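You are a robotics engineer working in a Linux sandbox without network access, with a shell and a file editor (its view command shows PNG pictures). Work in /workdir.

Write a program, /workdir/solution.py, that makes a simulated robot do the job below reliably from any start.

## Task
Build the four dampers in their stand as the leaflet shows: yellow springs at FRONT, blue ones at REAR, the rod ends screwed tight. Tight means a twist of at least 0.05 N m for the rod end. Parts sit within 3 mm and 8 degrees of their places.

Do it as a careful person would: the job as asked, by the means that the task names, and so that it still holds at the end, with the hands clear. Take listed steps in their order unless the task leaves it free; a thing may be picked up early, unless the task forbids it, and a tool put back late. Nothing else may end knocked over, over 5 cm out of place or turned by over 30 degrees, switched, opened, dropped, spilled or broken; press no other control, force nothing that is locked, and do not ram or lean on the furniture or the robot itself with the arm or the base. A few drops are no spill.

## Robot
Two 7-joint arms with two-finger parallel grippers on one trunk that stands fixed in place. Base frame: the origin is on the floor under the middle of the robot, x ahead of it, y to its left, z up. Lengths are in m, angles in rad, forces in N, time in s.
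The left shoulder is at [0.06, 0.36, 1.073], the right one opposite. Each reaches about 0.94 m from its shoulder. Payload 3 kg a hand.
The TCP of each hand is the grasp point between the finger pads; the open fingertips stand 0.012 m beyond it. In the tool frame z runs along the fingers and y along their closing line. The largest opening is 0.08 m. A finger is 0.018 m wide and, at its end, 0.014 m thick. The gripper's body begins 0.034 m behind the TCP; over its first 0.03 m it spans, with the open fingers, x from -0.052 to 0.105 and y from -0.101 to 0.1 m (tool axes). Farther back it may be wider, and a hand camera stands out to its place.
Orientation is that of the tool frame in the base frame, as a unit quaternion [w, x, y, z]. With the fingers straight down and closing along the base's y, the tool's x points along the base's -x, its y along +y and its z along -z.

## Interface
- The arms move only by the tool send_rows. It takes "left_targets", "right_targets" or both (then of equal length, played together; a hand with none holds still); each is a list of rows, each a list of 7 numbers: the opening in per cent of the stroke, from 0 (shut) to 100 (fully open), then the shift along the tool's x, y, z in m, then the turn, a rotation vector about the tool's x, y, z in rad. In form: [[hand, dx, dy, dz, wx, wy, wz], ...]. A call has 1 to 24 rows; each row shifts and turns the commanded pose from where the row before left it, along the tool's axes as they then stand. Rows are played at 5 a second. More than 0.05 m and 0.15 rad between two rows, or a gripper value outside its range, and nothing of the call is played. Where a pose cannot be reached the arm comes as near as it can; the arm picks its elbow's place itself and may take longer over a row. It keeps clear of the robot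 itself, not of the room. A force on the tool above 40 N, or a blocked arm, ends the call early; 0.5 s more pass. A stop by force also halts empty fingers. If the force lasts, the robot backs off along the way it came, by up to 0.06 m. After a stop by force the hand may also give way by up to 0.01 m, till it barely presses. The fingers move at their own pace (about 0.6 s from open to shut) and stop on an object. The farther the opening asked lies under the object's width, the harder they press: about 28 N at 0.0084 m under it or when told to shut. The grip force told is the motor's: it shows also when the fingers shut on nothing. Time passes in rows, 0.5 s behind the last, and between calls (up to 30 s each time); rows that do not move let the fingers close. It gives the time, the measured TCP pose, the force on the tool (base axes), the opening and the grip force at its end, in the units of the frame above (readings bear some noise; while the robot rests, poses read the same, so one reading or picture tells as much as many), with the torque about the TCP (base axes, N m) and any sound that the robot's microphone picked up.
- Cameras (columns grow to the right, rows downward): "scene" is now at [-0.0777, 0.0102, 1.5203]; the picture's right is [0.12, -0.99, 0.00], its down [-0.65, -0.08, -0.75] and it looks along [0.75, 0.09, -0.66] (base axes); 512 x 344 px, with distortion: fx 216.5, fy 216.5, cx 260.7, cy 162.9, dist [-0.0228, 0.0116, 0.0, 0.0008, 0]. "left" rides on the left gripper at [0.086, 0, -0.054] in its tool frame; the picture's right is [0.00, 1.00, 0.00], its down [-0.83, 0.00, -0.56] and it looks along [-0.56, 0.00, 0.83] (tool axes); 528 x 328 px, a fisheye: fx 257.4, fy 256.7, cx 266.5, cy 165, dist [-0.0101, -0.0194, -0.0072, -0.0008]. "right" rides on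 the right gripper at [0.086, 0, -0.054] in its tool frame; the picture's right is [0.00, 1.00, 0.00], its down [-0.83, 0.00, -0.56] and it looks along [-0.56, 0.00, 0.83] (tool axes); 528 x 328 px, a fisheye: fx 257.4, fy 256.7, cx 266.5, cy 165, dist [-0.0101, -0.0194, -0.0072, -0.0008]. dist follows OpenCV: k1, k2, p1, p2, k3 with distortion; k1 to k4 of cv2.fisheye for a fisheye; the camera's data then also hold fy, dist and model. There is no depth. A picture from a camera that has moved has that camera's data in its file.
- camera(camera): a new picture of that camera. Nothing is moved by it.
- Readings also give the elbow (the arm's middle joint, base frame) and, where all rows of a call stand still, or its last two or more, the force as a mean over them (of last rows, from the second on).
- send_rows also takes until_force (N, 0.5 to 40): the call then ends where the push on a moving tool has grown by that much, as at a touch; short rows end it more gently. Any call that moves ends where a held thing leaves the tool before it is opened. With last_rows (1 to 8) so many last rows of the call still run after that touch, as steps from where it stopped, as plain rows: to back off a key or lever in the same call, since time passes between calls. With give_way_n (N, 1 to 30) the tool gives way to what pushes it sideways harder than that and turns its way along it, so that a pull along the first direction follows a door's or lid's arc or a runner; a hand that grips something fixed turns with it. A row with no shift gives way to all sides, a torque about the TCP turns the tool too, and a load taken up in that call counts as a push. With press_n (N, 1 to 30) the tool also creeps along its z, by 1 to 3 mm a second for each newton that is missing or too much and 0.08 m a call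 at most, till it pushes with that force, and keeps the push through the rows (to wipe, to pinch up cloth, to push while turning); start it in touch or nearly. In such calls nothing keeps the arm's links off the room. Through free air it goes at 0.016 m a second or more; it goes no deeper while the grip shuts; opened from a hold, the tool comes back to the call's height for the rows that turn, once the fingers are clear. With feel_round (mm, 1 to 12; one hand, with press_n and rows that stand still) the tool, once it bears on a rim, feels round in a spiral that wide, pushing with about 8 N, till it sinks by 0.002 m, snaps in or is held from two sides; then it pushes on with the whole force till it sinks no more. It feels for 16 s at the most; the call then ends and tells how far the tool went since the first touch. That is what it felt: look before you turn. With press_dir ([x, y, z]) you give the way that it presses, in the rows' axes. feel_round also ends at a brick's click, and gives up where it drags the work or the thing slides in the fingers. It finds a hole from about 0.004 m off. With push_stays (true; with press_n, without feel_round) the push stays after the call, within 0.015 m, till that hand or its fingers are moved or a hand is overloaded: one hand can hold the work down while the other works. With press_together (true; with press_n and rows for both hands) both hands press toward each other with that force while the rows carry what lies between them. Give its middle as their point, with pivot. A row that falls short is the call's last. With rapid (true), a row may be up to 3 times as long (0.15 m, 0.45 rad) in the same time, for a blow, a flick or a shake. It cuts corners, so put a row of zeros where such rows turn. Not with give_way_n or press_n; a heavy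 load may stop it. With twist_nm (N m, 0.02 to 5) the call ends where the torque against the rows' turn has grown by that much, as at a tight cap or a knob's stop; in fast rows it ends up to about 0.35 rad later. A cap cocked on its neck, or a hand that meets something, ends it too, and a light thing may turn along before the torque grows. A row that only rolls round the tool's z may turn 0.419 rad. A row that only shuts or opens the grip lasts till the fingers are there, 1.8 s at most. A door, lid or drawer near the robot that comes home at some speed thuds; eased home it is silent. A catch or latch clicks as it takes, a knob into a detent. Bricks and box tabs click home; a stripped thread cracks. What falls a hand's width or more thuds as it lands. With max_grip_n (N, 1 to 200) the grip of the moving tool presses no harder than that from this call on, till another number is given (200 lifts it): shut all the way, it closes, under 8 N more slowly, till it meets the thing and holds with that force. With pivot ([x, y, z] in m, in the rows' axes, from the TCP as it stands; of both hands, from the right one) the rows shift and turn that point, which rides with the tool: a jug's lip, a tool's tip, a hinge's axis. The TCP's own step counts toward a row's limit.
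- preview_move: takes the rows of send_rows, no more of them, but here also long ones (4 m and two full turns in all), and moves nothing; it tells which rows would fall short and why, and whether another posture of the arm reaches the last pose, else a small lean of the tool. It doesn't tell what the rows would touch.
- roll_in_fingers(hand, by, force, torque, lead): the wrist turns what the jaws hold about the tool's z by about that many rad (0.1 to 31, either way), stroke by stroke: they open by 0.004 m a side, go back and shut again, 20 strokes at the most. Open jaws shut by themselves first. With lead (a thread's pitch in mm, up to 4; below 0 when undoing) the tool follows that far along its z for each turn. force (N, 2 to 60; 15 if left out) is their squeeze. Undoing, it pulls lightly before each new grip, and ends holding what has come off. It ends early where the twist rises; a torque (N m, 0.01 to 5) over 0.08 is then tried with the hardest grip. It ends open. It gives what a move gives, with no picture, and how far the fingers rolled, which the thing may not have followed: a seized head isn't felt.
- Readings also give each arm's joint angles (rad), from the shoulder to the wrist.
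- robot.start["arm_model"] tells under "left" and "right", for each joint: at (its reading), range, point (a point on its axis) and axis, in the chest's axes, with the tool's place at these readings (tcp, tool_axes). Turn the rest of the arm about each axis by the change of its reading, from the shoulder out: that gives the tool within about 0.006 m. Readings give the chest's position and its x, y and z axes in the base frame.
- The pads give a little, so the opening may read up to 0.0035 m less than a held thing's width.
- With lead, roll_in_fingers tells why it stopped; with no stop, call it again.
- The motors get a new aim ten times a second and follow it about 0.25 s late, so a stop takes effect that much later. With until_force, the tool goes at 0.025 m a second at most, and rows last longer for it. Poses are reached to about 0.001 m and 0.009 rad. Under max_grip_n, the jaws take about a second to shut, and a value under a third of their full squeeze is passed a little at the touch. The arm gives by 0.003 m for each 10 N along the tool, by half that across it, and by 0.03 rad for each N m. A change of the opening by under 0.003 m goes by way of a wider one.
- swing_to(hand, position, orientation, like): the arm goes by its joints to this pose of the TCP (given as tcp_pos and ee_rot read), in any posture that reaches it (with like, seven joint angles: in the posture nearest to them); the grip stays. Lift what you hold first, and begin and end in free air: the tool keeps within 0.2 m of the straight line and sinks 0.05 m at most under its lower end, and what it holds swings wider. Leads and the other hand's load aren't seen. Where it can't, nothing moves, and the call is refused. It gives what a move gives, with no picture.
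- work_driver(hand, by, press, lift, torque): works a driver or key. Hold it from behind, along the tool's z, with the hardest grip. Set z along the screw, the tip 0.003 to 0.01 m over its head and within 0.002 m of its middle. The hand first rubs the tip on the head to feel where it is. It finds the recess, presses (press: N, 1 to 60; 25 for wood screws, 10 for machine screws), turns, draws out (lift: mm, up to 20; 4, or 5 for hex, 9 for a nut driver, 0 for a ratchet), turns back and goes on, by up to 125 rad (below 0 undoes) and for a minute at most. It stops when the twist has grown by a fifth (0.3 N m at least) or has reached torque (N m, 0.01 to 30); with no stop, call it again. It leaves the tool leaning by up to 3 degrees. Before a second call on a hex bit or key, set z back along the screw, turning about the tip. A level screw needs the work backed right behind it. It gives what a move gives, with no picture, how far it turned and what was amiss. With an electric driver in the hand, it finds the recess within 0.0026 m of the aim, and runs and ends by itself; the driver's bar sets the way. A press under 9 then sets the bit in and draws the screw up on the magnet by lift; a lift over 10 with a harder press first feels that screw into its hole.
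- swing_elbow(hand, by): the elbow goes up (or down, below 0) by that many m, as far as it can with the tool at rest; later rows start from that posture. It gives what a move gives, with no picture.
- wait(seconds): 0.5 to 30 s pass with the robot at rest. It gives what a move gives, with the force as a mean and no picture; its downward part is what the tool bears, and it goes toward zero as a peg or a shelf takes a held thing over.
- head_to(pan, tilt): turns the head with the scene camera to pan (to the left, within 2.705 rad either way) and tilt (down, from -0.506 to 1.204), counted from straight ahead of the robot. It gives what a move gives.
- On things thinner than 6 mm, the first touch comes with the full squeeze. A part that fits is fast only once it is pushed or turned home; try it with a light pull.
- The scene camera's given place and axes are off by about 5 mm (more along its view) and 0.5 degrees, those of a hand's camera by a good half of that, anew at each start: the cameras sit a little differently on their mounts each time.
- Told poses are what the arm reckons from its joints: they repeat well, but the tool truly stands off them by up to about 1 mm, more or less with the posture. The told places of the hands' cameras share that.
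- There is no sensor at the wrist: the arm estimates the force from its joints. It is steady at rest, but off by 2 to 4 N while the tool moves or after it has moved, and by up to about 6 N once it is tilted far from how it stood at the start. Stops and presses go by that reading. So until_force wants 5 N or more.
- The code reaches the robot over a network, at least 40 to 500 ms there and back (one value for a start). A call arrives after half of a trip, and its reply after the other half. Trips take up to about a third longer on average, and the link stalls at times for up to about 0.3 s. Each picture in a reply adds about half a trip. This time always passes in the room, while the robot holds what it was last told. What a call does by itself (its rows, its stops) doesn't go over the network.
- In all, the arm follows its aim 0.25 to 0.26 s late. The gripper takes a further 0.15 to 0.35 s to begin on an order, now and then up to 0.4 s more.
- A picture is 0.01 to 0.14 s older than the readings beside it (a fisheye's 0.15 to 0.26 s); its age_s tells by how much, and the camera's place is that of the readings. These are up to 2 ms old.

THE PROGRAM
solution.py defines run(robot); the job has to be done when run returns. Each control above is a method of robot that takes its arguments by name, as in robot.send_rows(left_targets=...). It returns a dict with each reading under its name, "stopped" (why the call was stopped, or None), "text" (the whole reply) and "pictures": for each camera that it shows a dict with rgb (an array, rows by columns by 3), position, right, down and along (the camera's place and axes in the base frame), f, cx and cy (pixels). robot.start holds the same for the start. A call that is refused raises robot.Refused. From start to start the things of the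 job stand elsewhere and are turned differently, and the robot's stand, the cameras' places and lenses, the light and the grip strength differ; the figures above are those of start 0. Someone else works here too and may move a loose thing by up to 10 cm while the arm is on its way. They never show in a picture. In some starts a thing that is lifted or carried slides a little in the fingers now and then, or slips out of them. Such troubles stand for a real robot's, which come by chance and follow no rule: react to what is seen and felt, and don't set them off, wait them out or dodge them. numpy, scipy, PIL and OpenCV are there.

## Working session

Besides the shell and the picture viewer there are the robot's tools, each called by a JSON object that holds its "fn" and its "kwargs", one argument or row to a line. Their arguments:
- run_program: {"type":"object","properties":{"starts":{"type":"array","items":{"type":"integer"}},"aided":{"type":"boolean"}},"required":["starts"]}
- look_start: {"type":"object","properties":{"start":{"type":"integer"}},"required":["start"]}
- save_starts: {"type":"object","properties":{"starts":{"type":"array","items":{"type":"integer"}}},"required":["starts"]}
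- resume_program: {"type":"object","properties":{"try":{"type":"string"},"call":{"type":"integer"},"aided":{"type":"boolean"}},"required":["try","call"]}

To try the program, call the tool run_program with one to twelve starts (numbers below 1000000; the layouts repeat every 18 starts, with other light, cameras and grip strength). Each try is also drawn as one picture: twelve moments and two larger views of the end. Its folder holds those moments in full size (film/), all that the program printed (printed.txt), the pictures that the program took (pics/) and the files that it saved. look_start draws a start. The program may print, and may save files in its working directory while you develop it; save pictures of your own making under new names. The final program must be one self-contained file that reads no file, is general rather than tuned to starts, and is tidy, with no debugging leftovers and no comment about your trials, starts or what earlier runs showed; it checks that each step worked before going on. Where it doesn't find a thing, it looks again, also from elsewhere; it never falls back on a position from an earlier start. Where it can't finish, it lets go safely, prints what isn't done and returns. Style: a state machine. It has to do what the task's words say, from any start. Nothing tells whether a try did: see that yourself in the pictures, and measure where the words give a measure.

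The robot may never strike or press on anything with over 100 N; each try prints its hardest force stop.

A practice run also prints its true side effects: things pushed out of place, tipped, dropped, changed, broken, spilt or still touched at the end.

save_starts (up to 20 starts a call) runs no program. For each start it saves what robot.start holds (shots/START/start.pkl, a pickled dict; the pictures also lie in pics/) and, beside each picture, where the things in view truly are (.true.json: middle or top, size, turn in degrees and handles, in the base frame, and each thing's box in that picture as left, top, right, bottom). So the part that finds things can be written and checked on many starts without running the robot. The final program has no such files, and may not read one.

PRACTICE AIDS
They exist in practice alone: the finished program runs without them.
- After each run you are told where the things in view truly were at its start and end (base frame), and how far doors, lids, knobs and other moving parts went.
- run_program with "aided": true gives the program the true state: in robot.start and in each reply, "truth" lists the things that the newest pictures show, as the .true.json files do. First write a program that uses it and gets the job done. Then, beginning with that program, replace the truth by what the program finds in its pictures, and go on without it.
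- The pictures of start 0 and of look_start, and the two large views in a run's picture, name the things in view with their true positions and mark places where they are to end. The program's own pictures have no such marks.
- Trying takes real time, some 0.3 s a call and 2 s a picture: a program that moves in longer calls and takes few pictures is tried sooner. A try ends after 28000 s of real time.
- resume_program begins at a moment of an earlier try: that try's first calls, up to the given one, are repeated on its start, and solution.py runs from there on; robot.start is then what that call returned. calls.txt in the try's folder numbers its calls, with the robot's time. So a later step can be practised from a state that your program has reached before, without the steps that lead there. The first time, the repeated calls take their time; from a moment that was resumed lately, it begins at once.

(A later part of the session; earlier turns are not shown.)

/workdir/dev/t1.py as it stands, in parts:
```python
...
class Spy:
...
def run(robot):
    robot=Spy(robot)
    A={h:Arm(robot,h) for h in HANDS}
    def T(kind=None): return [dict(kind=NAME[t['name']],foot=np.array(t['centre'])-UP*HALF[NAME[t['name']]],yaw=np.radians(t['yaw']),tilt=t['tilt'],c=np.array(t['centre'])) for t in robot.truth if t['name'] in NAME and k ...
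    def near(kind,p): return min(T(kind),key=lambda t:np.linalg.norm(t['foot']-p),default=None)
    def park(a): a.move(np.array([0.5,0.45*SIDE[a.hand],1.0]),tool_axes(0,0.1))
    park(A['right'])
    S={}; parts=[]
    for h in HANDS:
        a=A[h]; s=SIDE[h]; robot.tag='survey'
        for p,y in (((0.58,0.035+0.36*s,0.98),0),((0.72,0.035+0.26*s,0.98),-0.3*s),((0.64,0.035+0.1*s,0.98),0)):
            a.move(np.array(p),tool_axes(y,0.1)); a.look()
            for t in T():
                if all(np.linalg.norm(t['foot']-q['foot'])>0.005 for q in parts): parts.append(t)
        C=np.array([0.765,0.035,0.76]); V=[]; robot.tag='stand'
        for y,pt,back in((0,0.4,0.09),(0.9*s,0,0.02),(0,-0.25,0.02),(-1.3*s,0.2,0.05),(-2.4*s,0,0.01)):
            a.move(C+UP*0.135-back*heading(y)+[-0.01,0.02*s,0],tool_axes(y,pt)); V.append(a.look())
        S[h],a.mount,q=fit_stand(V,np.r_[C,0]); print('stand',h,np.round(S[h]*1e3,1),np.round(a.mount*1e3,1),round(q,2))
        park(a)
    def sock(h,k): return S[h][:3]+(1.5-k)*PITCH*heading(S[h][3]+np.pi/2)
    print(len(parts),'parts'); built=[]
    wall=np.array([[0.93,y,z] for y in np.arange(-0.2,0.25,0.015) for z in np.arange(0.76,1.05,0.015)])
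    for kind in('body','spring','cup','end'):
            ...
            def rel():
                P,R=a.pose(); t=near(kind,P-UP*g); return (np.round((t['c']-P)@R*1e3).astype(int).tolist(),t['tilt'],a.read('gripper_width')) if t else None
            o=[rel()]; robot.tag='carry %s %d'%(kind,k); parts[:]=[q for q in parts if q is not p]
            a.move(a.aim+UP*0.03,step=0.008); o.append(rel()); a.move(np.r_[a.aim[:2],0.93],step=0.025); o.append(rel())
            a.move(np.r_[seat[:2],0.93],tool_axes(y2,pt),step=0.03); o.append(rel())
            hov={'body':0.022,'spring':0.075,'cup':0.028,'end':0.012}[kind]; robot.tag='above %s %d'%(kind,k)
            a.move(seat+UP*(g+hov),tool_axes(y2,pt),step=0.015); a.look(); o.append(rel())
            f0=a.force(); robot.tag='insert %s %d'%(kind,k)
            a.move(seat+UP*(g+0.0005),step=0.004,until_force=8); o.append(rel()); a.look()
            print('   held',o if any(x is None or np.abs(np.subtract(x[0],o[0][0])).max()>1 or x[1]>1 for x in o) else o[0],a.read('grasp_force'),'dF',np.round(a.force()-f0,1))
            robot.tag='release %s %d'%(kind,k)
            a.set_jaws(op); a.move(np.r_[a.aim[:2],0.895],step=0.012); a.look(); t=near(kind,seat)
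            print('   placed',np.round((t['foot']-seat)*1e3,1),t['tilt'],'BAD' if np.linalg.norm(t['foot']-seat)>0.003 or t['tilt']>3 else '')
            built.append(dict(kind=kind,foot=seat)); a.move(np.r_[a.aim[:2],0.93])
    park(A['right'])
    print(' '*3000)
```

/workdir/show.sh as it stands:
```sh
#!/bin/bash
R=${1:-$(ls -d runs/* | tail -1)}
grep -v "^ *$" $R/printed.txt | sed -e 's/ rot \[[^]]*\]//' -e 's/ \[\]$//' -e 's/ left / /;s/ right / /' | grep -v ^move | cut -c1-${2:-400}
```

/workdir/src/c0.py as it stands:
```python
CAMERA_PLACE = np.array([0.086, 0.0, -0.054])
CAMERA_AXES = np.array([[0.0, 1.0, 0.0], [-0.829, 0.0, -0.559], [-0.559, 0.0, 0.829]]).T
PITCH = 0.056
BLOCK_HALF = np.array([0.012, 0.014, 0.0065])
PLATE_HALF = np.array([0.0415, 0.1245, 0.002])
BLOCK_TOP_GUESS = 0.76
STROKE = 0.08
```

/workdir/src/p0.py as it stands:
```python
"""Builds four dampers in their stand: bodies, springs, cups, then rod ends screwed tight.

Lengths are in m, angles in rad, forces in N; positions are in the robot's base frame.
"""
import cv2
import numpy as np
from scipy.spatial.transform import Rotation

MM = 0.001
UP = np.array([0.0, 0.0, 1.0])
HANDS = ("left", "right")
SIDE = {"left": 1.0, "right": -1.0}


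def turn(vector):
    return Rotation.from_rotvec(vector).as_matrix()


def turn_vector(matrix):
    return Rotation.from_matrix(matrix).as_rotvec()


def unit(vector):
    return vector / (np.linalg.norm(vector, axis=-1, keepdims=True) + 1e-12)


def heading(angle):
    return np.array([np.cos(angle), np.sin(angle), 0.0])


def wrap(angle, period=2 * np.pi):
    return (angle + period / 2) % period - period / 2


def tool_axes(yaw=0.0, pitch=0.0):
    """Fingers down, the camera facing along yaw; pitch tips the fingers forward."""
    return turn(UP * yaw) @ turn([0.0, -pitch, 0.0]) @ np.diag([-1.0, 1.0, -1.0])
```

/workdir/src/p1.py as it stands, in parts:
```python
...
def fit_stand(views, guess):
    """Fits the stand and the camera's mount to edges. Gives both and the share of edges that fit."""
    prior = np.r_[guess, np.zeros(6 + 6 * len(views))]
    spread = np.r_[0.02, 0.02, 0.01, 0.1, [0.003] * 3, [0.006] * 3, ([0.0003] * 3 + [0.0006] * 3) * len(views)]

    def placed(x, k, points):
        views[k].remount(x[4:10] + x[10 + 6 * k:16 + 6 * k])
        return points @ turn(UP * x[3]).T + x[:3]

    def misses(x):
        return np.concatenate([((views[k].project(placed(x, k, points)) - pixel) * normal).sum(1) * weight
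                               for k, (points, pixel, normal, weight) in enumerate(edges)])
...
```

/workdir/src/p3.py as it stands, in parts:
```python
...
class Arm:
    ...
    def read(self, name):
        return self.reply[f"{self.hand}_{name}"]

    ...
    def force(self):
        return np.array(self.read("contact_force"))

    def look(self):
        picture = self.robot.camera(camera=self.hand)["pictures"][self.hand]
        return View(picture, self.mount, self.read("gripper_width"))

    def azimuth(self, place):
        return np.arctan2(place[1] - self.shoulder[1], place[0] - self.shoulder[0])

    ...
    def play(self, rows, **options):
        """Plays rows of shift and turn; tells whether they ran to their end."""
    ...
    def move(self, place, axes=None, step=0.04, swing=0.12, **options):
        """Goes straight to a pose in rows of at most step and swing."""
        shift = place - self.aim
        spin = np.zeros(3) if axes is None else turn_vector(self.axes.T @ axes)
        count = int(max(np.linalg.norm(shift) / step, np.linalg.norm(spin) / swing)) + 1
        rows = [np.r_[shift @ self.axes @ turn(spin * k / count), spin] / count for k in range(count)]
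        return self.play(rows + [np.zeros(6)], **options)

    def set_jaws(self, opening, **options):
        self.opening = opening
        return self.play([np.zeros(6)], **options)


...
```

{"fn": "run_program", "kwargs": {
  "starts": [1,2],
  "aided": true
}}

```text
start 1: the program ran to its end; ended at 526 s after 309 calls; force stops 0; side effects: none; picture: runs/022_start1/film.png
truly, at the start (base frame, m): damper body middle [0.837, 0.321, 0.793], turned -98.0 degrees; damper spring middle [0.734, 0.309, 0.778], turned -126.0 degrees; spring cup middle [0.824, -0.196, 0.758], turned -72.0 degrees; damper body middle [0.831, 0.277, 0.793], turned -98.0 degrees; damper spring middle [0.682, 0.237, 0.778], turned -126.0 degrees; spring cup middle [0.837, -0.238, 0.758], turned -72.0 degrees; damper body middle [0.825, 0.234, 0.793], turned -98.0 degrees; damper spring middle [0.656, 0.202, 0.778], turned -126.0 degrees; spring cup middle [0.851, -0.28, 0.758], turned -72.0 degrees; damper body middle [0.82, 0.19, 0.793], turned -98.0 degrees; damper spring middle [0.708, 0.273, 0.778], turned -126.0 degrees; spring cup middle [0.864, -0.322, 0.758], turned -72.0 degrees; rod end middle [0.782, -0.209, 0.765], turned -72.0 degrees; rod end middle [0.795, -0.251, 0.765], turned -72.0 degrees; rod end middle [0.809, -0.293, 0.765], turned -72.0 degrees; rod end middle [0.822, -0.335, 0.765], turned -72.0 degrees
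truly, at the end (base frame, m): damper body middle [0.765, -0.049, 0.797], turned -90.0 degrees; damper spring middle [0.764, 0.062, 0.804], turned -123.0 degrees; spring cup middle [0.764, 0.062, 0.834], turned -70.0 degrees; damper body middle [0.765, 0.006, 0.797], turned -90.0 degrees; damper spring middle [0.766, 0.118, 0.804], turned -129.0 degrees; spring cup middle [0.765, 0.118, 0.832], turned -23.0 degrees; damper body middle [0.765, 0.062, 0.797], turned -90.0 degrees; damper spring middle [0.655, 0.201, 0.778], turned -120.0 degrees; spring cup middle [0.765, 0.006, 0.832], turned -59.0 degrees; damper body middle [0.765, 0.118, 0.797], turned -89.0 degrees; damper spring middle [0.766, 0.006, 0.804], turned -130.0 degrees; spring cup middle [0.765, -0.049, 0.823], turned -70.0 degrees; rod end middle [0.765, 0.118, 0.856], turned 20.0 degrees; rod end middle [0.765, 0.062, 0.856], turned 0.0 degrees; rod end middle [0.765, 0.006, 0.856], turned -12.0 degrees; rod end middle [0.765, -0.049, 0.856], turned -1.0 degrees

start 2: the program ran to its end; ended at 416 s after 309 calls; force stops 0; side effects: none; picture: runs/022_start2/film.png
truly, at the start (base frame, m): damper body middle [0.833, 0.368, 0.793], turned -69.0 degrees; damper spring middle [0.664, 0.403, 0.778], turned -73.0 degrees; spring cup middle [0.66, -0.11, 0.758], turned -75.0 degrees; damper body middle [0.849, 0.327, 0.793], turned -69.0 degrees; damper spring middle [0.69, 0.318, 0.778], turned -73.0 degrees; spring cup middle [0.672, -0.153, 0.758], turned -75.0 degrees; damper body middle [0.864, 0.286, 0.793], turned -69.0 degrees; damper spring middle [0.703, 0.276, 0.778], turned -73.0 degrees; spring cup middle [0.684, -0.195, 0.758], turned -75.0 degrees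; damper body middle [0.88, 0.245, 0.793], turned -69.0 degrees; damper spring middle [0.677, 0.36, 0.778], turned -73.0 degrees; spring cup middle [0.695, -0.238, 0.758], turned -75.0 degrees; rod end middle [0.618, -0.122, 0.765], turned -75.0 degrees; rod end middle [0.629, -0.164, 0.765], turned -75.0 degrees; rod end middle [0.641, -0.207, 0.765], turned -75.0 degrees; rod end middle [0.653, -0.249, 0.765], turned -75.0 degrees
truly, at the end (base frame, m): damper body middle [0.765, -0.049, 0.797], turned -90.0 degrees; damper spring middle [0.764, 0.062, 0.804], turned -50.0 degrees; spring cup middle [0.766, 0.12, 0.832], turned -20.0 degrees; damper body middle [0.765, 0.006, 0.797], turned -90.0 degrees; damper spring middle [0.765, 0.119, 0.804], turned -50.0 degrees; spring cup middle [0.764, 0.062, 0.832], turned -51.0 degrees; damper body middle [0.765, 0.062, 0.797], turned -90.0 degrees; damper spring middle [0.759, 0.372, 0.752], turned -9.0 degrees; spring cup middle [0.765, 0.007, 0.832], turned -51.0 degrees; damper body middle [0.765, 0.119, 0.797], turned -90.0 degrees; damper spring middle [0.764, 0.006, 0.804], turned -70.0 degrees; spring cup middle [0.765, -0.05, 0.823], turned -79.0 degrees; rod end middle [0.765, 0.119, 0.856], turned 20.0 degrees; rod end middle [0.765, 0.062, 0.856], turned 9.0 degrees; rod end middle [0.765, 0.006, 0.856], turned 0.0 degrees; rod end middle [0.765, -0.049, 0.856], turned 0.0 degrees
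```

```bash
cd /workdir; for R in $(ls -d runs/* | tail -2); do echo $R; ./show.sh $R 260; done; df -h /workdir | tail -1; du -sh runs
```

```text
runs/022_start1
stand [765.   34.1 760.4   1.9] [ 0.4  2.9  4.3  3.9  5.1 -1.3] 0.95
stand [764.8  34.8 762.8   2.7] [ 0.4  2.6  2.9 -2.4 -1.7  0.4] 0.97
16 parts
body 3 cost 0.7 y1 -0.49 y2 -0.35 pt 0.2 [0.837  0.321  0.7445] call 35
   held ([4, 0, 18], 1, 0.017) 24.3 dF [-0.4 -0.9 -2. ]
   placed [-0.2  0.9 -0.5] 0 
body 2 cost 0.6 y1 -0.66 y2 -0.52 pt 0.1 [0.831  0.277  0.7445] call 52
   held ([2, 0, 17], 1, 0.0167) 30.6 dF [ 0.3  0.7 -1.1]
   placed [-0.1 -0.1 -0.5] 0 
body 1 cost 0.5 y1 -0.84 y2 -0.70 pt 0.0 [0.825  0.234  0.7445] call 69
   held ([0, 0, 18], 0, 0.0167) 23.9 dF [ 0.2 -1.5 -0.1]
   placed [ 0.  -0.1 -0.5] 0 
body 0 cost 0.3 y1 0.38 y2 0.53 pt 0.0 [0.82   0.19   0.7445] call 86
   held ([0, 0, 17], 1, 0.0167) 30.9 dF [0.4 0.4 0.9]
   placed [ 0.2  0.9 -0.5] 0 
spring 1 cost 0.0 y1 0.07 y2 0.00 pt 0.0 [0.734 0.309 0.752] call 103
   STOP 115 insert spring 1 stopped in row 16 (left hand): the force on the tool changed by as much as was asked; the commanded pose now lies on the row's line, as far along as the tool got
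   held [([0, 0, 15], 1, 0.0236), ([1, 0, 35], 1, 0.0226), ([1, 0, 35], 1, 0.0226), ([1, 0, 35], 1, 0.0226), ([1, 0, 34], 1, 0.0226), ([1, 0, 34], 1, 0.0226)] 13.5 dF [1.  0.6 0.1]
   placed [-1.  -0.1 -0. ] 0 
spring 0 cost 0.0 y1 0.07 y2 0.00 pt 0.0 [0.682 0.237 0.752] call 120
   held ([0, 0, 15], 0, 0.0236) 14.0 dF [ 0.1  0.1 -0.6]
   placed [ 1.2 -0.1 -0. ] 0 
spring 3 cost 0.5 y1 0.07 y2 -0.17 pt 0.2 [0.656 0.202 0.752] call 137
   STOP 144 carry spring 3 stopped in row 5 (left hand): the held thing the tool; the commanded pose is now the measured one
   STOP 149 insert spring 3 stopped in row 12 (left hand): the force on the tool changed by as much as was asked; the commanded pose now lies on the row's line, as far along as the tool got
   held [([3, 1, 16], 0, 0.0236), ([10, -2, 46], 0, 0.0), ([31, -3, 149], 0, 0.0), ([46, 110, 119], 0, 0.0), ([38, 110, 86], 0, 0.0), ([32, 110, 49], 0, 0.0)] 0.1 dF [0.8 1.4 2.5]
   placed [ -1.2 111.9  -0. ] 0 BAD
spring 2 cost 0.2 y1 0.07 y2 0.00 pt 0.1 [0.708 0.273 0.752] call 154
   STOP 166 insert spring 2 stopped in row 20 (left hand): the force on the tool changed by as much as was asked; the commanded pose now lies on the row's line, as far along as the tool got
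   held ([1, 0, 17], 0, 0.0236) 13.0 dF [-0.3  0.   0.5]
   placed [-0.1 -0.1 -0. ] 0 
cup 0 cost 1.1 y1 -0.38 y2 0.53 pt 0.4 [ 0.837  -0.238   0.7515] call 172
   held ([4, 0, 9], 0, 0.0242) 20.6 dF [-0.1  2.6  2.2]
   placed [ 0.4 -0.8 -2.4] 0 
cup 1 cost 0.6 y1 -0.03 y2 0.00 pt 0.3 [ 0.824  -0.196   0.7515] call 189
   held [([3, 0, 10], 2, 0.0239), ([3, 0, 10], 2, 0.0239), ([2, 0, 10], 2, 0.0239), ([2, 0, 10], 2, 0.0239), ([2, 0, 9], 2, 0.0239), ([3, 0, 10], 2, 0.0239)] 20.6 dF [ 0.7 -0.2 -3.4]
   placed [-0.7 -0.8 -0.4] 5 BAD
cup 2 cost 0.5 y1 -0.38 y2 0.00 pt 0.2 [ 0.851  -0.28    0.7515] call 206
   held ([3, 0, 9], 1, 0.0242) 19.8 dF [-0.7  1.8  0.4]
   placed [ 0.1 -0.8 -2.4] 0 
cup 3 cost 0.4 y1 -0.03 y2 0.00 pt 0.2 [ 0.864  -0.322   0.7515] call 223
   held ([2, 0, 10], 0, 0.0239) 20.4 dF [-2.9 -1.5  0.3]
   placed [ -0.    0.2 -11.4] 0 BAD
end 0 cost 1.3 y1 -1.26 y2 0.35 pt 0.4 [ 0.782 -0.209  0.752] call 240
   held ([4, -1, 9], 0, 0.0087) 25.8 dF [-0.1 -0.4  0.9]
   placed [ 0.4 -0.8 -2.4] 0 
end 1 cost 1.0 y1 -1.26 y2 0.00 pt 0.3 [ 0.795 -0.251  0.752] call 257
   held ([3, 0, 10], 1, 0.0087) 23.9 dF [-0.4  1.  -0.2]
   placed [ 0.3 -0.8 -2.4] 0 
end 2 cost 0.6 y1 -1.26 y2 0.00 pt 0.1 [ 0.809 -0.293  0.752] call 274
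   held [([1, 0, 9], 4, 0.0087), ([1, 0, 9], 3, 0.0087), ([1, 0, 8], 3, 0.0087), ([1, 0, 9], 1, 0.009), ([1, 0, 9], 1, 0.009), ([1, 0, 9], 1, 0.009)] 21.9 dF [0.3 1.7 1.2]
   placed [ 0.1 -0.8 -2.4] 0 
end 3 cost 0.4 y1 -1.26 y2 0.00 pt 0.0 [ 0.822 -0.335  0.752] call 291
   held [([0, 0, 8], 3, 0.0087), ([0, 0, 8], 3, 0.0087), ([1, 0, 7], 3, 0.0087), ([0, 0, 8], 3, 0.0087), ([0, 0, 8], 3, 0.0087), ([0, 0, 8], 3, 0.0087)] 20.7 dF [-1.8  0.7  0.1]
   placed [-0.   0.2 -2.4] 0 
runs/022_start2
stand [764.7  34.  759.7   1.8] [ 1.5 -1.  -0.   0.4 -0.   2.2] 0.95
stand [765.   34.9 761.7  -4.7] [-3.   2.1 -1.4 -2.8  1.5  2.4] 0.86
16 parts
body 3 cost 0.5 y1 0.02 y2 -0.35 pt 0.2 [0.833  0.368  0.7445] call 35
   held ([4, 1, 19], 1, 0.0168) 23.7 dF [-0.5 -1.5  0.9]
   placed [0.1 1.  0.2] 0 
body 2 cost 0.4 y1 -0.16 y2 -0.52 pt 0.1 [0.849  0.327  0.7445] call 52
   held ([2, 0, 17], 1, 0.0168) 30.3 dF [ 0.7 -1.7 -0.7]
   placed [ 0.2 -0.   0.2] 0 
body 1 cost 0.5 y1 0.02 y2 -0.35 pt 0.2 [0.864  0.286  0.7445] call 69
   held ([3, 0, 18], 1, 0.0168) 24.4 dF [ 0.5  0.5 -0.1]
   placed [ 0.3 -0.   0.2] 0 
body 0 cost 0.7 y1 0.02 y2 -0.35 pt 0.3 [0.88   0.245  0.7445] call 86
   held ([6, 1, 18], 1, 0.0168) 23.7 dF [ 0.  -1.2 -0.3]
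   placed [ 0.4 -0.   0.2] 0 
spring 1 cost 0.1 y1 -0.40 y2 0.00 pt 0.0 [0.664 0.403 0.752] call 103
   held ([1, 0, 15], 0, 0.0235) 13.2 dF [ 0.7 -0.2  1.3]
   placed [-0.7 -0.   0.7] 0 
spring 0 cost 0.1 y1 -0.40 y2 0.00 pt 0.0 [0.69  0.318 0.752] call 120
   held [([-1, 0, 15], 0, 0.0235), ([0, -1, 15], 0, 0.0235), ([0, 0, 15], 0, 0.0235), ([1, 0, 15], 0, 0.0235), ([0, 0, 15], 0, 0.0235), ([0, 0, 15], 0, 0.0235)] 13.7 dF [ 0.  -1.  -0.2]
   placed [ 0.4 -0.   0.7] 0 
spring 3 cost 0.5 y1 -0.05 y2 -0.17 pt 0.2 [0.703 0.276 0.752] call 137
   STOP 146 carry spring 3 stopped in row 10 (left hand): the held thing the tool; the commanded pose is now the measured one
   STOP 149 insert spring 3 stopped in row 12 (left hand): the force on the tool changed by as much as was asked; the commanded pose now lies on the row's line, as far along as the tool got
   held [([3, 0, 16], 0, 0.0235), ([2, -1, 16], 0, 0.0235), ([3, 0, 15], 0, 0.0235), ([5, 10, 126], 0, 0.0), ([38, 106, 86], 0, 0.0), ([32, 108, 51], 0, 0.0)] 0.0 dF [-0.8 -0.8  0.8]
   placed [ -0.9 112.    0.7] 0 BAD
spring 2 cost 0.2 y1 -0.05 y2 0.00 pt 0.1 [0.677 0.36  0.752] call 154
   held ([2, 0, 15], 0, 0.0235) 13.4 dF [ 0.  -0.3 -0.9]
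   placed [-0.8 -0.   0.7] 0 
cup 0 cost 1.1 y1 -0.44 y2 0.52 pt 0.4 [ 0.66   -0.11    0.7515] call 172
   held [([3, 0, 10], 0, 0.024), ([4, 0, 10], 0, 0.024), ([4, 0, 10], 0, 0.024), ([4, 0, 11], 0, 0.024), ([4, 0, 10], 0, 0.024), ([5, 0, 10], 0, 0.024)] 20.0 dF [ 0.2 -1.  -1.5]
   placed [-0.4 -0.9 -1.3] 0 
cup 1 cost 0.7 y1 -0.44 y2 -0.00 pt 0.3 [ 0.672  -0.153   0.7515] call 189
   held ([2, 0, 9], 1, 0.0241) 20.5 dF [-0.8 -1.9 -0.1]
   placed [-1.2 -0.9 -1.3] 0 
cup 2 cost 0.3 y1 -0.44 y2 -0.00 pt 0.1 [ 0.684  -0.195   0.7515] call 206
   held ([0, 0, 7], 0, 0.0241) 20.4 dF [ 1.3 -2.2  0. ]
   placed [ 0.1  0.1 -1.3] 0 
cup 3 cost 0.0 y1 0.09 y2 -0.00 pt 0.0 [ 0.695  -0.238   0.7515] call 223
   held ([0, 0, 7], 1, 0.024) 20.9 dF [ 0.3 -0.2 -2.1]
   placed [  0.4  -0.9 -10.3] 0 BAD
end 0 cost 1.3 y1 -1.31 y2 0.34 pt 0.4 [ 0.618 -0.122  0.752] call 240
   held ([4, 0, 11], 0, 0.0087) 20.7 dF [1.2 2.2 1. ]
   placed [-0.4  0.1 -1.3] 0 
end 1 cost 1.0 y1 -1.31 y2 -0.00 pt 0.3 [ 0.629 -0.164  0.752] call 257
   held ([4, 0, 10], 0, 0.0087) 22.8 dF [ 1.  -0.4  0.1]
   placed [-0.2 -0.9 -1.3] 0 
end 2 cost 0.6 y1 -1.31 y2 -0.00 pt 0.1 [ 0.641 -0.207  0.752] call 274
   held ([1, 0, 8], 0, 0.0087) 25.1 dF [-0.1  1.4 -1. ]
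   placed [ 0.1 -0.9 -1.3] 0 
end 3 cost 0.4 y1 -1.31 y2 -0.00 pt 0.0 [ 0.653 -0.249  0.752] call 291
   held [([-1, 0, 8], 2, 0.0087), ([-1, 0, 8], 2, 0.0087), ([0, 0, 8], 1, 0.0088), ([0, 0, 8], 0, 0.0088), ([0, 0, 8], 0, 0.0088), ([-1, 0, 8], 0, 0.0088)] 19.1 dF [-2.3  0.1 -0.5]
   placed [ 0.4  0.1 -1.3] 0 
/dev/vda        252G  1.7G   80G   3% /
340M	runs
```

```bash
cd /workdir && python3 - <<'EOF'
s=open('dev/t1.py').read()
s=s.replace(",step=0.004,until_force=8)",",step=0.004)")
s=s.replace("""    park(A['right'])
    print(' '*3000)""","""    for k in (3,2,1,0):
        h='right' if k==3 else 'left'; a=A[h]; robot.tag='screw %d'%k
        if k==2: park(A['right'])
        top=sock(h,k)+UP*0.107; top[2]=0.8675; Y0=a.azimuth(top)+np.pi/2; eye=EYE[k]; total=0; a.opening=0.022; tight=False
        y=Y0-(Y0-eye)%np.pi; a.move(top+UP*0.06,tool_axes(y)); a.move(top+UP*0.025); a.look(); n0=robot.n
        t=near('end',top)
        if t is None or np.linalg.norm(t['c']-top)>0.015 or t['tilt']>5: print('skip',k); a.move(top+UP*0.06); continue
        for stroke in range(20):
            y=Y0-(Y0-eye+0.01)%np.pi+0.01; a.move(top-UP*min(total*0.0007/2/np.pi,0.0045),tool_axes(y),step=0.008); a.set_jaws(0.01,max_grip_n=30)
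            if not 0.0093<a.read('gripper_width')<0.0108: print('   ODD',robot.n,a.read('gripper_width'),a.read('grasp_force'),a.force())
            while y>Y0-np.pi-0.1 and not tight:
                d=min(0.15 if a.read('grasp_force')>2.5 else 1.1,y-(Y0-np.pi-0.15)); a.play([[0,0,0,0,0,d/4]]*4); y-=d; total+=d
                tight=a.read('grasp_force')>7.5 or a.read('gripper_width')>0.0131
            if tight:
                print('tight',k,'call',n0,round(total,1),a.read('grasp_force'),a.read('gripper_width'),near('end',top)['c'],near('end',top)['tilt'])
                for j in range(8):
                    a.play([[0,0,0,0,0,-0.075]]*2)
                    if a.read('grasp_force')<0.5: break
            a.set_jaws(0.02)
            t=near('body',top-UP*0.1)
            if t['tilt']>3: print('   TILT',robot.n,t['tilt']); break
            if tight: break
            eye=y+0.15; a.play([[0,0,0,0,0,-(np.pi+0.15)/8]]*8)
        else: print('NOT TIGHT',k,near('end',top)['c'])
        a.move(top+UP*0.025,step=0.008); a.look(); a.move(top+UP*0.06)
    park(A['left'])
    print(' '*3000)""")
s=s.replace("built.append(dict","EYE[k]=y2; built.append(dict").replace("S={}; parts=[]","S={}; parts=[]; EYE={}")
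s=s.replace("or x[1]>1 for","or x[1]>4 for").replace("np.linalg.norm(t['foot']-seat)>0.003","np.linalg.norm(t['foot']-seat)>0.004")
open('dev/t1.py','w').write(s)
s=open('src/p1.py').read()
s=s.replace("np.r_[0.02, 0.02, 0.01, 0.1,","np.r_[0.02, 0.02, 0.0003, 0.1,")
open('src/p1.py','w').write(s)
EOF
sed -i 's/C=np.array(\[0.765,0.035,0.76\])/C=np.array([0.765,0.035,0.7605])/' dev/t1.py
cat src/p0.py src/c0.py src/p1.py src/p3.py dev/t1.py > solution.py; python3 -c "import ast;ast.parse(open('solution.py').read())"
```

```text
(no output)
```

{"fn": "run_program", "kwargs": {
  "starts": [3,4,5,6,7,8],
  "aided": true
}}

```text
start 3: the program ran to its end; ended at 680 s after 468 calls; force stops 0; side effects: none; picture: runs/023_start3/film.png
truly, at the start (base frame, m): damper body middle [0.811, 0.395, 0.793], turned -107.0 degrees; damper spring middle [0.684, 0.266, 0.778], turned -86.0 degrees; spring cup middle [0.72, -0.173, 0.758], turned -108.0 degrees; damper body middle [0.798, 0.353, 0.793], turned -107.0 degrees; damper spring middle [0.69, 0.178, 0.778], turned -86.0 degrees; spring cup middle [0.707, -0.215, 0.758], turned -108.0 degrees; damper body middle [0.785, 0.311, 0.793], turned -107.0 degrees; damper spring middle [0.693, 0.134, 0.778], turned -86.0 degrees; spring cup middle [0.693, -0.257, 0.758], turned -108.0 degrees; damper body middle [0.771, 0.269, 0.793], turned -107.0 degrees; damper spring middle [0.687, 0.222, 0.778], turned -86.0 degrees; spring cup middle [0.679, -0.298, 0.758], turned -108.0 degrees; rod end middle [0.679, -0.159, 0.765], turned -108.0 degrees; rod end middle [0.665, -0.201, 0.765], turned -108.0 degrees; rod end middle [0.651, -0.243, 0.765], turned -108.0 degrees; rod end middle [0.637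, -0.284, 0.765], turned -108.0 degrees
truly, at the end (base frame, m): damper body middle [0.765, -0.049, 0.797], turned -92.0 degrees; damper spring middle [0.765, 0.062, 0.804], turned -57.0 degrees; spring cup middle [0.765, 0.119, 0.832], turned -107.0 degrees; damper body middle [0.765, 0.063, 0.797], turned -95.0 degrees; damper spring middle [0.764, 0.119, 0.804], turned -55.0 degrees; spring cup middle [0.766, 0.063, 0.832], turned -136.0 degrees; damper body middle [0.765, 0.119, 0.797], turned -89.0 degrees; damper spring middle [0.765, -0.049, 0.804], turned -105.0 degrees; spring cup middle [0.765, 0.006, 0.832], turned -138.0 degrees; damper body middle [0.765, 0.007, 0.797], turned -95.0 degrees; damper spring middle [0.765, 0.006, 0.804], turned -99.0 degrees; spring cup middle [0.765, -0.049, 0.832], turned -115.0 degrees; rod end middle [0.765, 0.119, 0.855], turned 2.0 degrees; rod end middle [0.765, 0.063, 0.856], turned 127.0 degrees; rod end middle [0.765, 0.007, 0.853], turned 9.0 degrees; rod end middle [0.765, -0.049, 0.854], turned 60.0 degrees

start 4: the program ran to its end; ended at 843 s after 590 calls; force stops 0; side effects: none; picture: runs/023_start4/film.png
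truly, at the start (base frame, m): damper body middle [0.768, 0.419, 0.793], turned -61.0 degrees; damper spring middle [0.66, 0.295, 0.778], turned -93.0 degrees; spring cup middle [0.662, -0.172, 0.758], turned -63.0 degrees; damper body middle [0.789, 0.38, 0.793], turned -61.0 degrees; damper spring middle [0.655, 0.208, 0.778], turned -93.0 degrees; spring cup middle [0.682, -0.211, 0.758], turned -63.0 degrees; damper body middle [0.811, 0.342, 0.793], turned -61.0 degrees; damper spring middle [0.653, 0.164, 0.778], turned -93.0 degrees; spring cup middle [0.702, -0.25, 0.758], turned -63.0 degrees; damper body middle [0.832, 0.304, 0.793], turned -61.0 degrees; damper spring middle [0.658, 0.252, 0.778], turned -93.0 degrees; spring cup middle [0.723, -0.289, 0.758], turned -63.0 degrees; rod end middle [0.623, -0.192, 0.765], turned -63.0 degrees; rod end middle [0.643, -0.231, 0.765], turned -63.0 degrees; rod end middle [0.663, -0.27, 0.765], turned -63.0 degrees; rod end middle [0.683, -0.309, 0.765], turned -63.0 degrees
truly, at the end (base frame, m): damper body middle [0.765, -0.049, 0.797], turned -90.0 degrees; damper spring middle [0.766, 0.006, 0.804], turned -142.0 degrees; spring cup middle [0.7, 0.139, 0.754], turned -144.0 degrees; damper body middle [0.765, 0.007, 0.797], turned -93.0 degrees; damper spring middle [0.72, 0.117, 0.758], turned -130.0 degrees; spring cup middle [0.765, 0.006, 0.832], turned -76.0 degrees; damper body middle [0.724, 0.112, 0.758], turned -143.0 degrees; damper spring middle [0.765, 0.132, 0.806], turned -41.0 degrees; spring cup middle [0.765, -0.05, 0.832], turned -63.0 degrees; damper body middle [0.764, 0.13, 0.799], turned -90.0 degrees; damper spring middle [0.765, -0.05, 0.804], turned -141.0 degrees; spring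 cup middle [0.764, 0.14, 0.833], turned 2.0 degrees; rod end middle [0.764, 0.144, 0.852], turned 83.0 degrees; rod end middle [0.688, 0.154, 0.751], turned -104.0 degrees; rod end middle [0.765, 0.007, 0.852], turned -52.0 degrees; rod end middle [0.765, -0.049, 0.854], turned 60.0 degrees

start 5: the program ran to its end; ended at 1026 s after 697 calls; force stops 0; side effects: none; picture: runs/023_start5/film.png
truly, at the start (base frame, m): damper body middle [0.789, 0.394, 0.793], turned -65.0 degrees; damper spring middle [0.689, 0.253, 0.778], turned -96.0 degrees; spring cup middle [0.648, -0.081, 0.758], turned -74.0 degrees; damper body middle [0.808, 0.354, 0.793], turned -65.0 degrees; damper spring middle [0.68, 0.166, 0.778], turned -96.0 degrees; spring cup middle [0.66, -0.124, 0.758], turned -74.0 degrees; damper body middle [0.827, 0.315, 0.793], turned -65.0 degrees; damper spring middle [0.675, 0.122, 0.778], turned -96.0 degrees; spring cup middle [0.672, -0.166, 0.758], turned -74.0 degrees; damper body middle [0.845, 0.275, 0.793], turned -65.0 degrees; damper spring middle [0.684, 0.209, 0.778], turned -96.0 degrees; spring cup middle [0.684, -0.208, 0.758], turned -74.0 degrees; rod end middle [0.606, -0.094, 0.765], turned -74.0 degrees; rod end middle [0.618, -0.136, 0.765], turned -74.0 degrees; rod end middle [0.63, -0.178, 0.765], turned -74.0 degrees; rod end middle [0.642, -0.22, 0.765], turned -74.0 degrees
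truly, at the end (base frame, m): damper body middle [0.765, -0.049, 0.797], turned -95.0 degrees; damper spring middle [0.766, 0.063, 0.804], turned -139.0 degrees; spring cup middle [0.766, 0.063, 0.832], turned -63.0 degrees; damper body middle [0.765, 0.007, 0.797], turned -95.0 degrees; damper spring middle [0.764, -0.049, 0.804], turned -146.0 degrees; spring cup middle [0.765, 0.007, 0.832], turned -22.0 degrees; damper body middle [0.765, 0.063, 0.797], turned -95.0 degrees; damper spring middle [0.764, 0.119, 0.804], turned -132.0 degrees; spring cup middle [0.765, -0.049, 0.832], turned -84.0 degrees; damper body middle [0.765, 0.119, 0.797], turned -95.0 degrees; damper spring middle [0.764, 0.006, 0.804], turned -88.0 degrees; spring cup middle [0.765, 0.119, 0.832], turned -25.0 degrees; rod end middle [0.765, 0.119, 0.852], turned 22.0 degrees; rod end middle [0.765, 0.063, 0.852], turned -52.0 degrees; rod end middle [0.765, 0.007, 0.852], turned -166.0 degrees; rod end middle [0.765, -0.049, 0.852], turned -80.0 degrees

start 6: the program ran to its end; ended at 705 s after 498 calls; force stops 0; side effects: none; picture: runs/023_start6/film.png
truly, at the start (base frame, m): damper body middle [0.794, 0.395, 0.793], turned -107.0 degrees; damper spring middle [0.62, 0.311, 0.778], turned -71.0 degrees; spring cup middle [0.717, -0.203, 0.758], turned -116.0 degrees; damper body middle [0.781, 0.353, 0.793], turned -107.0 degrees; damper spring middle [0.648, 0.227, 0.778], turned -71.0 degrees; spring cup middle [0.697, -0.243, 0.758], turned -116.0 degrees; damper body middle [0.768, 0.311, 0.793], turned -107.0 degrees; damper spring middle [0.662, 0.186, 0.778], turned -71.0 degrees; spring cup middle [0.678, -0.283, 0.758], turned -116.0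 degrees; damper body middle [0.755, 0.269, 0.793], turned -107.0 degrees; damper spring middle [0.634, 0.269, 0.778], turned -71.0 degrees; spring cup middle [0.659, -0.322, 0.758], turned -116.0 degrees; rod end middle [0.677, -0.184, 0.765], turned -116.0 degrees; rod end middle [0.658, -0.224, 0.765], turned -116.0 degrees; rod end middle [0.639, -0.263, 0.765], turned -116.0 degrees; rod end middle [0.619, -0.303, 0.765], turned -116.0 degrees
truly, at the end (base frame, m): damper body middle [0.756, -0.049, 0.799], turned -90.0 degrees; damper spring middle [0.765, 0.064, 0.804], turned -61.0 degrees; spring cup middle [0.765, 0.119, 0.832], turned -103.0 degrees; damper body middle [0.771, 0.015, 0.799], turned -90.0 degrees; damper spring middle [0.765, 0.119, 0.804], turned -55.0 degrees; spring cup middle [0.765, 0.063, 0.832], turned -140.0 degrees; damper body middle [0.765, 0.063, 0.797], turned -95.0 degrees; damper spring middle [0.753, -0.049, 0.805], turned -79.0 degrees; spring cup middle [0.775, 0.023, 0.833], turned -116.0 degrees; damper body middle [0.765, 0.119, 0.797], turned -92.0 degrees; damper spring middle [0.772, 0.018, 0.805], turned -56.0 degrees; spring cup middle [0.747, -0.049, 0.833], turned -119.0 degrees; rod end middle [0.765, 0.119, 0.855], turned 17.0 degrees; rod end middle [0.765, 0.063, 0.852], turned 141.0 degrees; rod end middle [0.777, 0.026, 0.853], turned 75.0 degrees; rod end middle [0.843, -0.044, 0.746], turned -171.0 degrees

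start 7: the program ran to its end; ended at 650 s after 446 calls; force stops 0; side effects: none; picture: runs/023_start7/film.png
truly, at the start (base frame, m): damper body middle [0.75, 0.404, 0.793], turned -83.0 degrees; damper spring middle [0.635, 0.328, 0.778], turned -105.0 degrees; spring cup middle [0.707, -0.116, 0.758], turned -67.0 degrees; damper body middle [0.756, 0.36, 0.793], turned -83.0 degrees; damper spring middle [0.612, 0.244, 0.778], turned -105.0 degrees; spring cup middle [0.724, -0.157, 0.758], turned -67.0 degrees; damper body middle [0.761, 0.317, 0.793], turned -83.0 degrees; damper spring middle [0.6, 0.201, 0.778], turned -105.0 degrees; spring cup middle [0.741, -0.197, 0.758], turned -67.0 degrees; damper body middle [0.766, 0.273, 0.793], turned -83.0 degrees; damper spring middle [0.623, 0.286, 0.778], turned -105.0 degrees; spring cup middle [0.758, -0.238, 0.758], turned -67.0 degrees; rod end middle [0.666, -0.133, 0.765], turned -67.0 degrees; rod end middle [0.683, -0.174, 0.765], turned -67.0 degrees; rod end middle [0.7, -0.214, 0.765], turned -67.0 degrees; rod end middle [0.717, -0.255, 0.765], turned -67.0 degrees
truly, at the end (base frame, m): damper body middle [0.765, -0.049, 0.797], turned -95.0 degrees; damper spring middle [0.759, 0.049, 0.805], turned -153.0 degrees; spring cup middle [0.753, 0.097, 0.832], turned -27.0 degrees; damper body middle [0.765, 0.007, 0.797], turned -90.0 degrees; damper spring middle [0.757, 0.104, 0.805], turned -150.0 degrees; spring cup middle [0.764, 0.007, 0.832], turned -72.0 degrees; damper body middle [0.759, 0.052, 0.799], turned -89.0 degrees; damper spring middle [0.765, -0.049, 0.804], turned -138.0 degrees; spring cup middle [0.755, 0.042, 0.833], turned -91.0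 degrees; damper body middle [0.759, 0.107, 0.799], turned -89.0 degrees; damper spring middle [0.764, 0.007, 0.804], turned -107.0 degrees; spring cup middle [0.765, -0.049, 0.832], turned -87.0 degrees; rod end middle [0.75, 0.091, 0.854], turned -95.0 degrees; rod end middle [0.752, 0.037, 0.854], turned -146.0 degrees; rod end middle [0.943, -0.195, 0.746], turned -51.0 degrees; rod end middle [0.765, -0.049, 0.853], turned -3.0 degrees

start 8: the program ran to its end; ended at 719 s after 480 calls; force stops 0; side effects: none; picture: runs/023_start8/film.png
truly, at the start (base frame, m): damper body middle [0.881, 0.333, 0.793], turned -112.0 degrees; damper spring middle [0.653, 0.367, 0.778], turned -111.0 degrees; spring cup middle [0.679, -0.157, 0.758], turned -60.0 degrees; damper body middle [0.865, 0.293, 0.793], turned -112.0 degrees; damper spring middle [0.621, 0.285, 0.778], turned -111.0 degrees; spring cup middle [0.701, -0.195, 0.758], turned -60.0 degrees; damper body middle [0.848, 0.252, 0.793], turned -112.0 degrees; damper spring middle [0.605, 0.244, 0.778], turned -111.0 degrees; spring cup middle [0.723, -0.233, 0.758], turned -60.0 degrees; damper body middle [0.832, 0.211, 0.793], turned -112.0 degrees; damper spring middle [0.637, 0.326, 0.778], turned -111.0 degrees; spring cup middle [0.746, -0.271, 0.758], turned -60.0 degrees; rod end middle [0.641, -0.179, 0.765], turned -60.0 degrees; rod end middle [0.663, -0.217, 0.765], turned -60.0 degrees; rod end middle [0.685, -0.255, 0.765], turned -60.0 degrees; rod end middle [0.708, -0.293, 0.765], turned -60.0 degrees
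truly, at the end (base frame, m): damper body middle [0.765, 0.118, 0.797], turned -90.0 degrees; damper spring middle [0.765, 0.051, 0.805], turned -76.0 degrees; spring cup middle [0.765, 0.045, 0.833], turned 2.0 degrees; damper body middle [0.765, 0.053, 0.799], turned -90.0 degrees; damper spring middle [0.764, 0.118, 0.804], turned -138.0 degrees; spring cup middle [0.765, 0.007, 0.832], turned -60.0 degrees; damper body middle [0.765, 0.007, 0.797], turned -94.0 degrees; damper spring middle [0.765, -0.049, 0.804], turned -132.0 degrees; spring cup middle [0.765, -0.049, 0.832], turned -78.0 degrees; damper body middle [0.765, -0.049, 0.797], turned -95.0 degrees; damper spring middle [0.765, 0.007, 0.804], turned -107.0 degrees; spring cup middle [0.764, 0.118, 0.832], turned -48.0 degrees; rod end middle [0.765, 0.118, 0.855], turned 84.0 degrees; rod end middle [0.764, 0.041, 0.853], turned 73.0 degrees; rod end middle [0.765, 0.007, 0.855], turned -171.0 degrees; rod end middle [0.765, -0.049, 0.853], turned -119.0 degrees
```

```bash
cd /workdir; for R in $(ls -d runs/* | tail -6); do echo $R; ./show.sh $R 230 | grep -E "stand|STOP|MOVED|held \[|BAD|ODD|TILT|ight |TIGHT|skip|Error|cost ([2-9]|[0-9][0-9])" | sed 's/the commanded pose.*//'; done
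```

```text
runs/023_start3
stand [764.1  34.9 760.4  -2.2] [ 0.8  1.6  2.  -4.5 -3.7 -5. ] 0.99
stand [765.   34.4 760.5   0.8] [ 1.4  3.4 -0.7 -1.3  4.8  3.9] 0.89
   held [([3, 0, 9], 4, 0.0087), ([3, 0, 9], 4, 0.0087), ([4, 0, 9], 4, 0.0087), ([5, 0, 9], 4, 0.0087), ([4, 0, 9], 4, 0.0087), ([4, 1, 9], 2, 0.0087)] 19.9 dF [ 0.4  0.7 -0.4]
tight 3 call 311 15.6 19.9 0.0084 [ 0.765 -0.05   0.854] 0
   ODD 360 0.0093 0.9 [ 0.9 -0.4  0.6]
tight 2 call 358 23.0 20.0 0.0084 [0.764 0.007 0.853] 1
tight 1 call 417 1.1 20.3 0.0084 [0.765 0.063 0.856] 0
tight 0 call 428 11.5 7.7 0.0127 [0.765 0.119 0.855] 0
   STOP 463 screw 0 stopped in row 2 (left hand): the held thing the tool; 
runs/023_start4
stand [763.9  34.3 760.4   1.3] [ 1.8  2.8 -2.4 -0.4  5.8 -2.6] 0.9
stand [764.6  35.3 760.6  -2.1] [-0.7 -1.1  7.9  0.5 -2.3 -2.1] 0.9
   held [([3, 0, 7], 0, 0.024), ([5, 0, 8], 0, 0.024), ([4, 0, 8], 0, 0.024), ([4, 0, 8], 1, 0.024), ([4, 1, 8], 1, 0.024), ([4, 0, 8], 1, 0.024)] 21.2 dF [ 0.3 -1.2  0.5]
   held [([-1, 0, 8], 0, 0.024), ([-1, 0, 6], 0, 0.024), ([0, 0, 7], 0, 0.024), ([-1, 1, 7], 0, 0.024), ([0, 0, 7], 0, 0.024), ([-1, 0, 7], 0, 0.024)] 20.4 dF [0.5 2.2 3.6]
   held [([4, 0, 10], 5, 0.0088), ([4, 0, 10], 4, 0.0088), ([4, 0, 10], 4, 0.0088), ([4, 0, 9], 4, 0.0088), ([4, 0, 9], 4, 0.0088), ([4, 0, 10], 1, 0.0088)] 21.2 dF [-0.8  1.4 -0.5]
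tight 3 call 311 18.9 0.0 0.014 [ 0.765 -0.049  0.854] 0
tight 2 call 364 41.0 8.5 0.0125 [0.765 0.005 0.852] 1
   STOP 457 screw 2 stopped in row 2 (left hand): the held thing the tool; 
   TILT 497 18
   TILT 586 4
runs/023_start5
stand [7.654e+02 3.510e+01 7.605e+02 7.000e-01] [ 0.9 -3.3  1.8  0.   2.7  1.5] 0.85
stand [765.2  34.1 760.6   0.8] [ 1.8  0.9 -0.4 -3.2  2.9  0.8] 0.98
   ODD 347 0.0093 0.1 [0.7 0.2 1. ]
   ODD 382 0.0093 0.8 [-0.4  0.3  0.6]
   ODD 389 0.0093 0.5 [-0.7 -1.  -0.5]
   ODD 403 0.0129 0.1 [0.2 0.2 1.3]
tight 3 call 311 41.9 12.5 0.0129 [ 0.766 -0.049  0.852] 1
   STOP 408 screw 3 stopped in row 2 (right hand): the held thing the tool; 
   ODD 431 0.0184 0.0 [-0.6 -1.  -0.4]
   ODD 438 0.0093 1.2 [-0.9 -2.2  0.2]
   ODD 466 0.0093 1.1 [-0.4 -2.3 -1. ]
   ODD 473 0.0093 0.6 [-1.9 -1.3 -1.2]
   ODD 487 0.0093 0.9 [-0.3 -2.4 -0.8]
tight 2 call 416 36.2 1.3 0.0177 [0.765 0.007 0.852] 0
   ODD 505 0.0093 0.5 [-0.2 -2.5 -0.6]
   ODD 518 0.0093 0.6 [-0.5 -1.7 -0.6]
   ODD 532 0.0173 0.0 [-2.1 -1.8  0.5]
tight 1 call 503 41.0 8.3 0.0116 [0.765 0.064 0.852] 1
   STOP 595 screw 1 stopped in row 2 (left hand): the held thing the tool; 
tight 0 call 603 39.7 0.0 0.0165 [0.765 0.119 0.852] 0
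runs/023_start6
stand [765.7  35.  760.4   3.6] [-0.3  2.9  1.2 -3.3 -1.  -1.4] 0.92
stand [764.9  34.8 760.7   2.5] [ 2.3 -0.   0.1 -3.7 -1.9 -3.4] 0.96
   placed [-18.1   0.2   0.7] 13 BAD
   placed [-0.1 56.2 -0.3] 0 BAD
skip 3
   TILT 377 13
tight 1 call 383 40.8 9.0 0.0122 [0.766 0.064 0.852] 1
   STOP 475 screw 1 stopped in row 2 (left hand): the held thing the tool; 
tight 0 call 482 3.5 19.7 0.0083 [0.765 0.119 0.856] 1
runs/023_start7
stand [765.7  35.2 760.5   1.5] [-1.2 -0.1 -2.  -2.   2.5 -2.4] 0.92
stand [764.4  35.9 760.5   1. ] [ 0.3  1.1  1.   1.9  2.7 -3.8] 0.91
   held [([3, -1, 8], 5, 0.0241), ([2, -1, 8], 5, 0.0241), ([2, -1, 8], 5, 0.0241), ([3, -1, 9], 5, 0.0241), ([2, 0, 9], 5, 0.0241), ([2, -1, 9], 5, 0.0241)] 19.3 dF [-1.5 -1.2  0.1]
   held [([3, -1, 10], 2, 0.0087), ([3, -1, 10], 2, 0.0087), ([3, 0, 10], 2, 0.0087), ([3, -1, 10], 2, 0.0087), ([4, -2, 9], 2, 0.0087), ([4, -1, 10], 6, 0.0087)] 19.5 dF [-0.9  0.5  1.4]
   placed [ 0.6 55.1 -0.1] 0 BAD
tight 3 call 311 26.5 0.0 0.0133 [ 0.765 -0.049  0.853] 0
skip 2
   TILT 416 16
   TILT 442 19
runs/023_start8
stand [765.9  34.8 760.5  -1.5] [-0.4  3.4 -5.4 -2.1 -1.6 -3.1] 0.91
stand [7.648e+02 3.440e+01 7.606e+02 3.000e-01] [-1.9 -0.2  1.8  3.4  2.1 -6.6] 0.83
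tight 3 call 311 22.2 0.0 0.0223 [ 0.765 -0.049  0.853] 0
tight 2 call 371 3.3 30.4 0.0082 [0.765 0.007 0.856] 0
   TILT 443 13
   TILT 476 9
```

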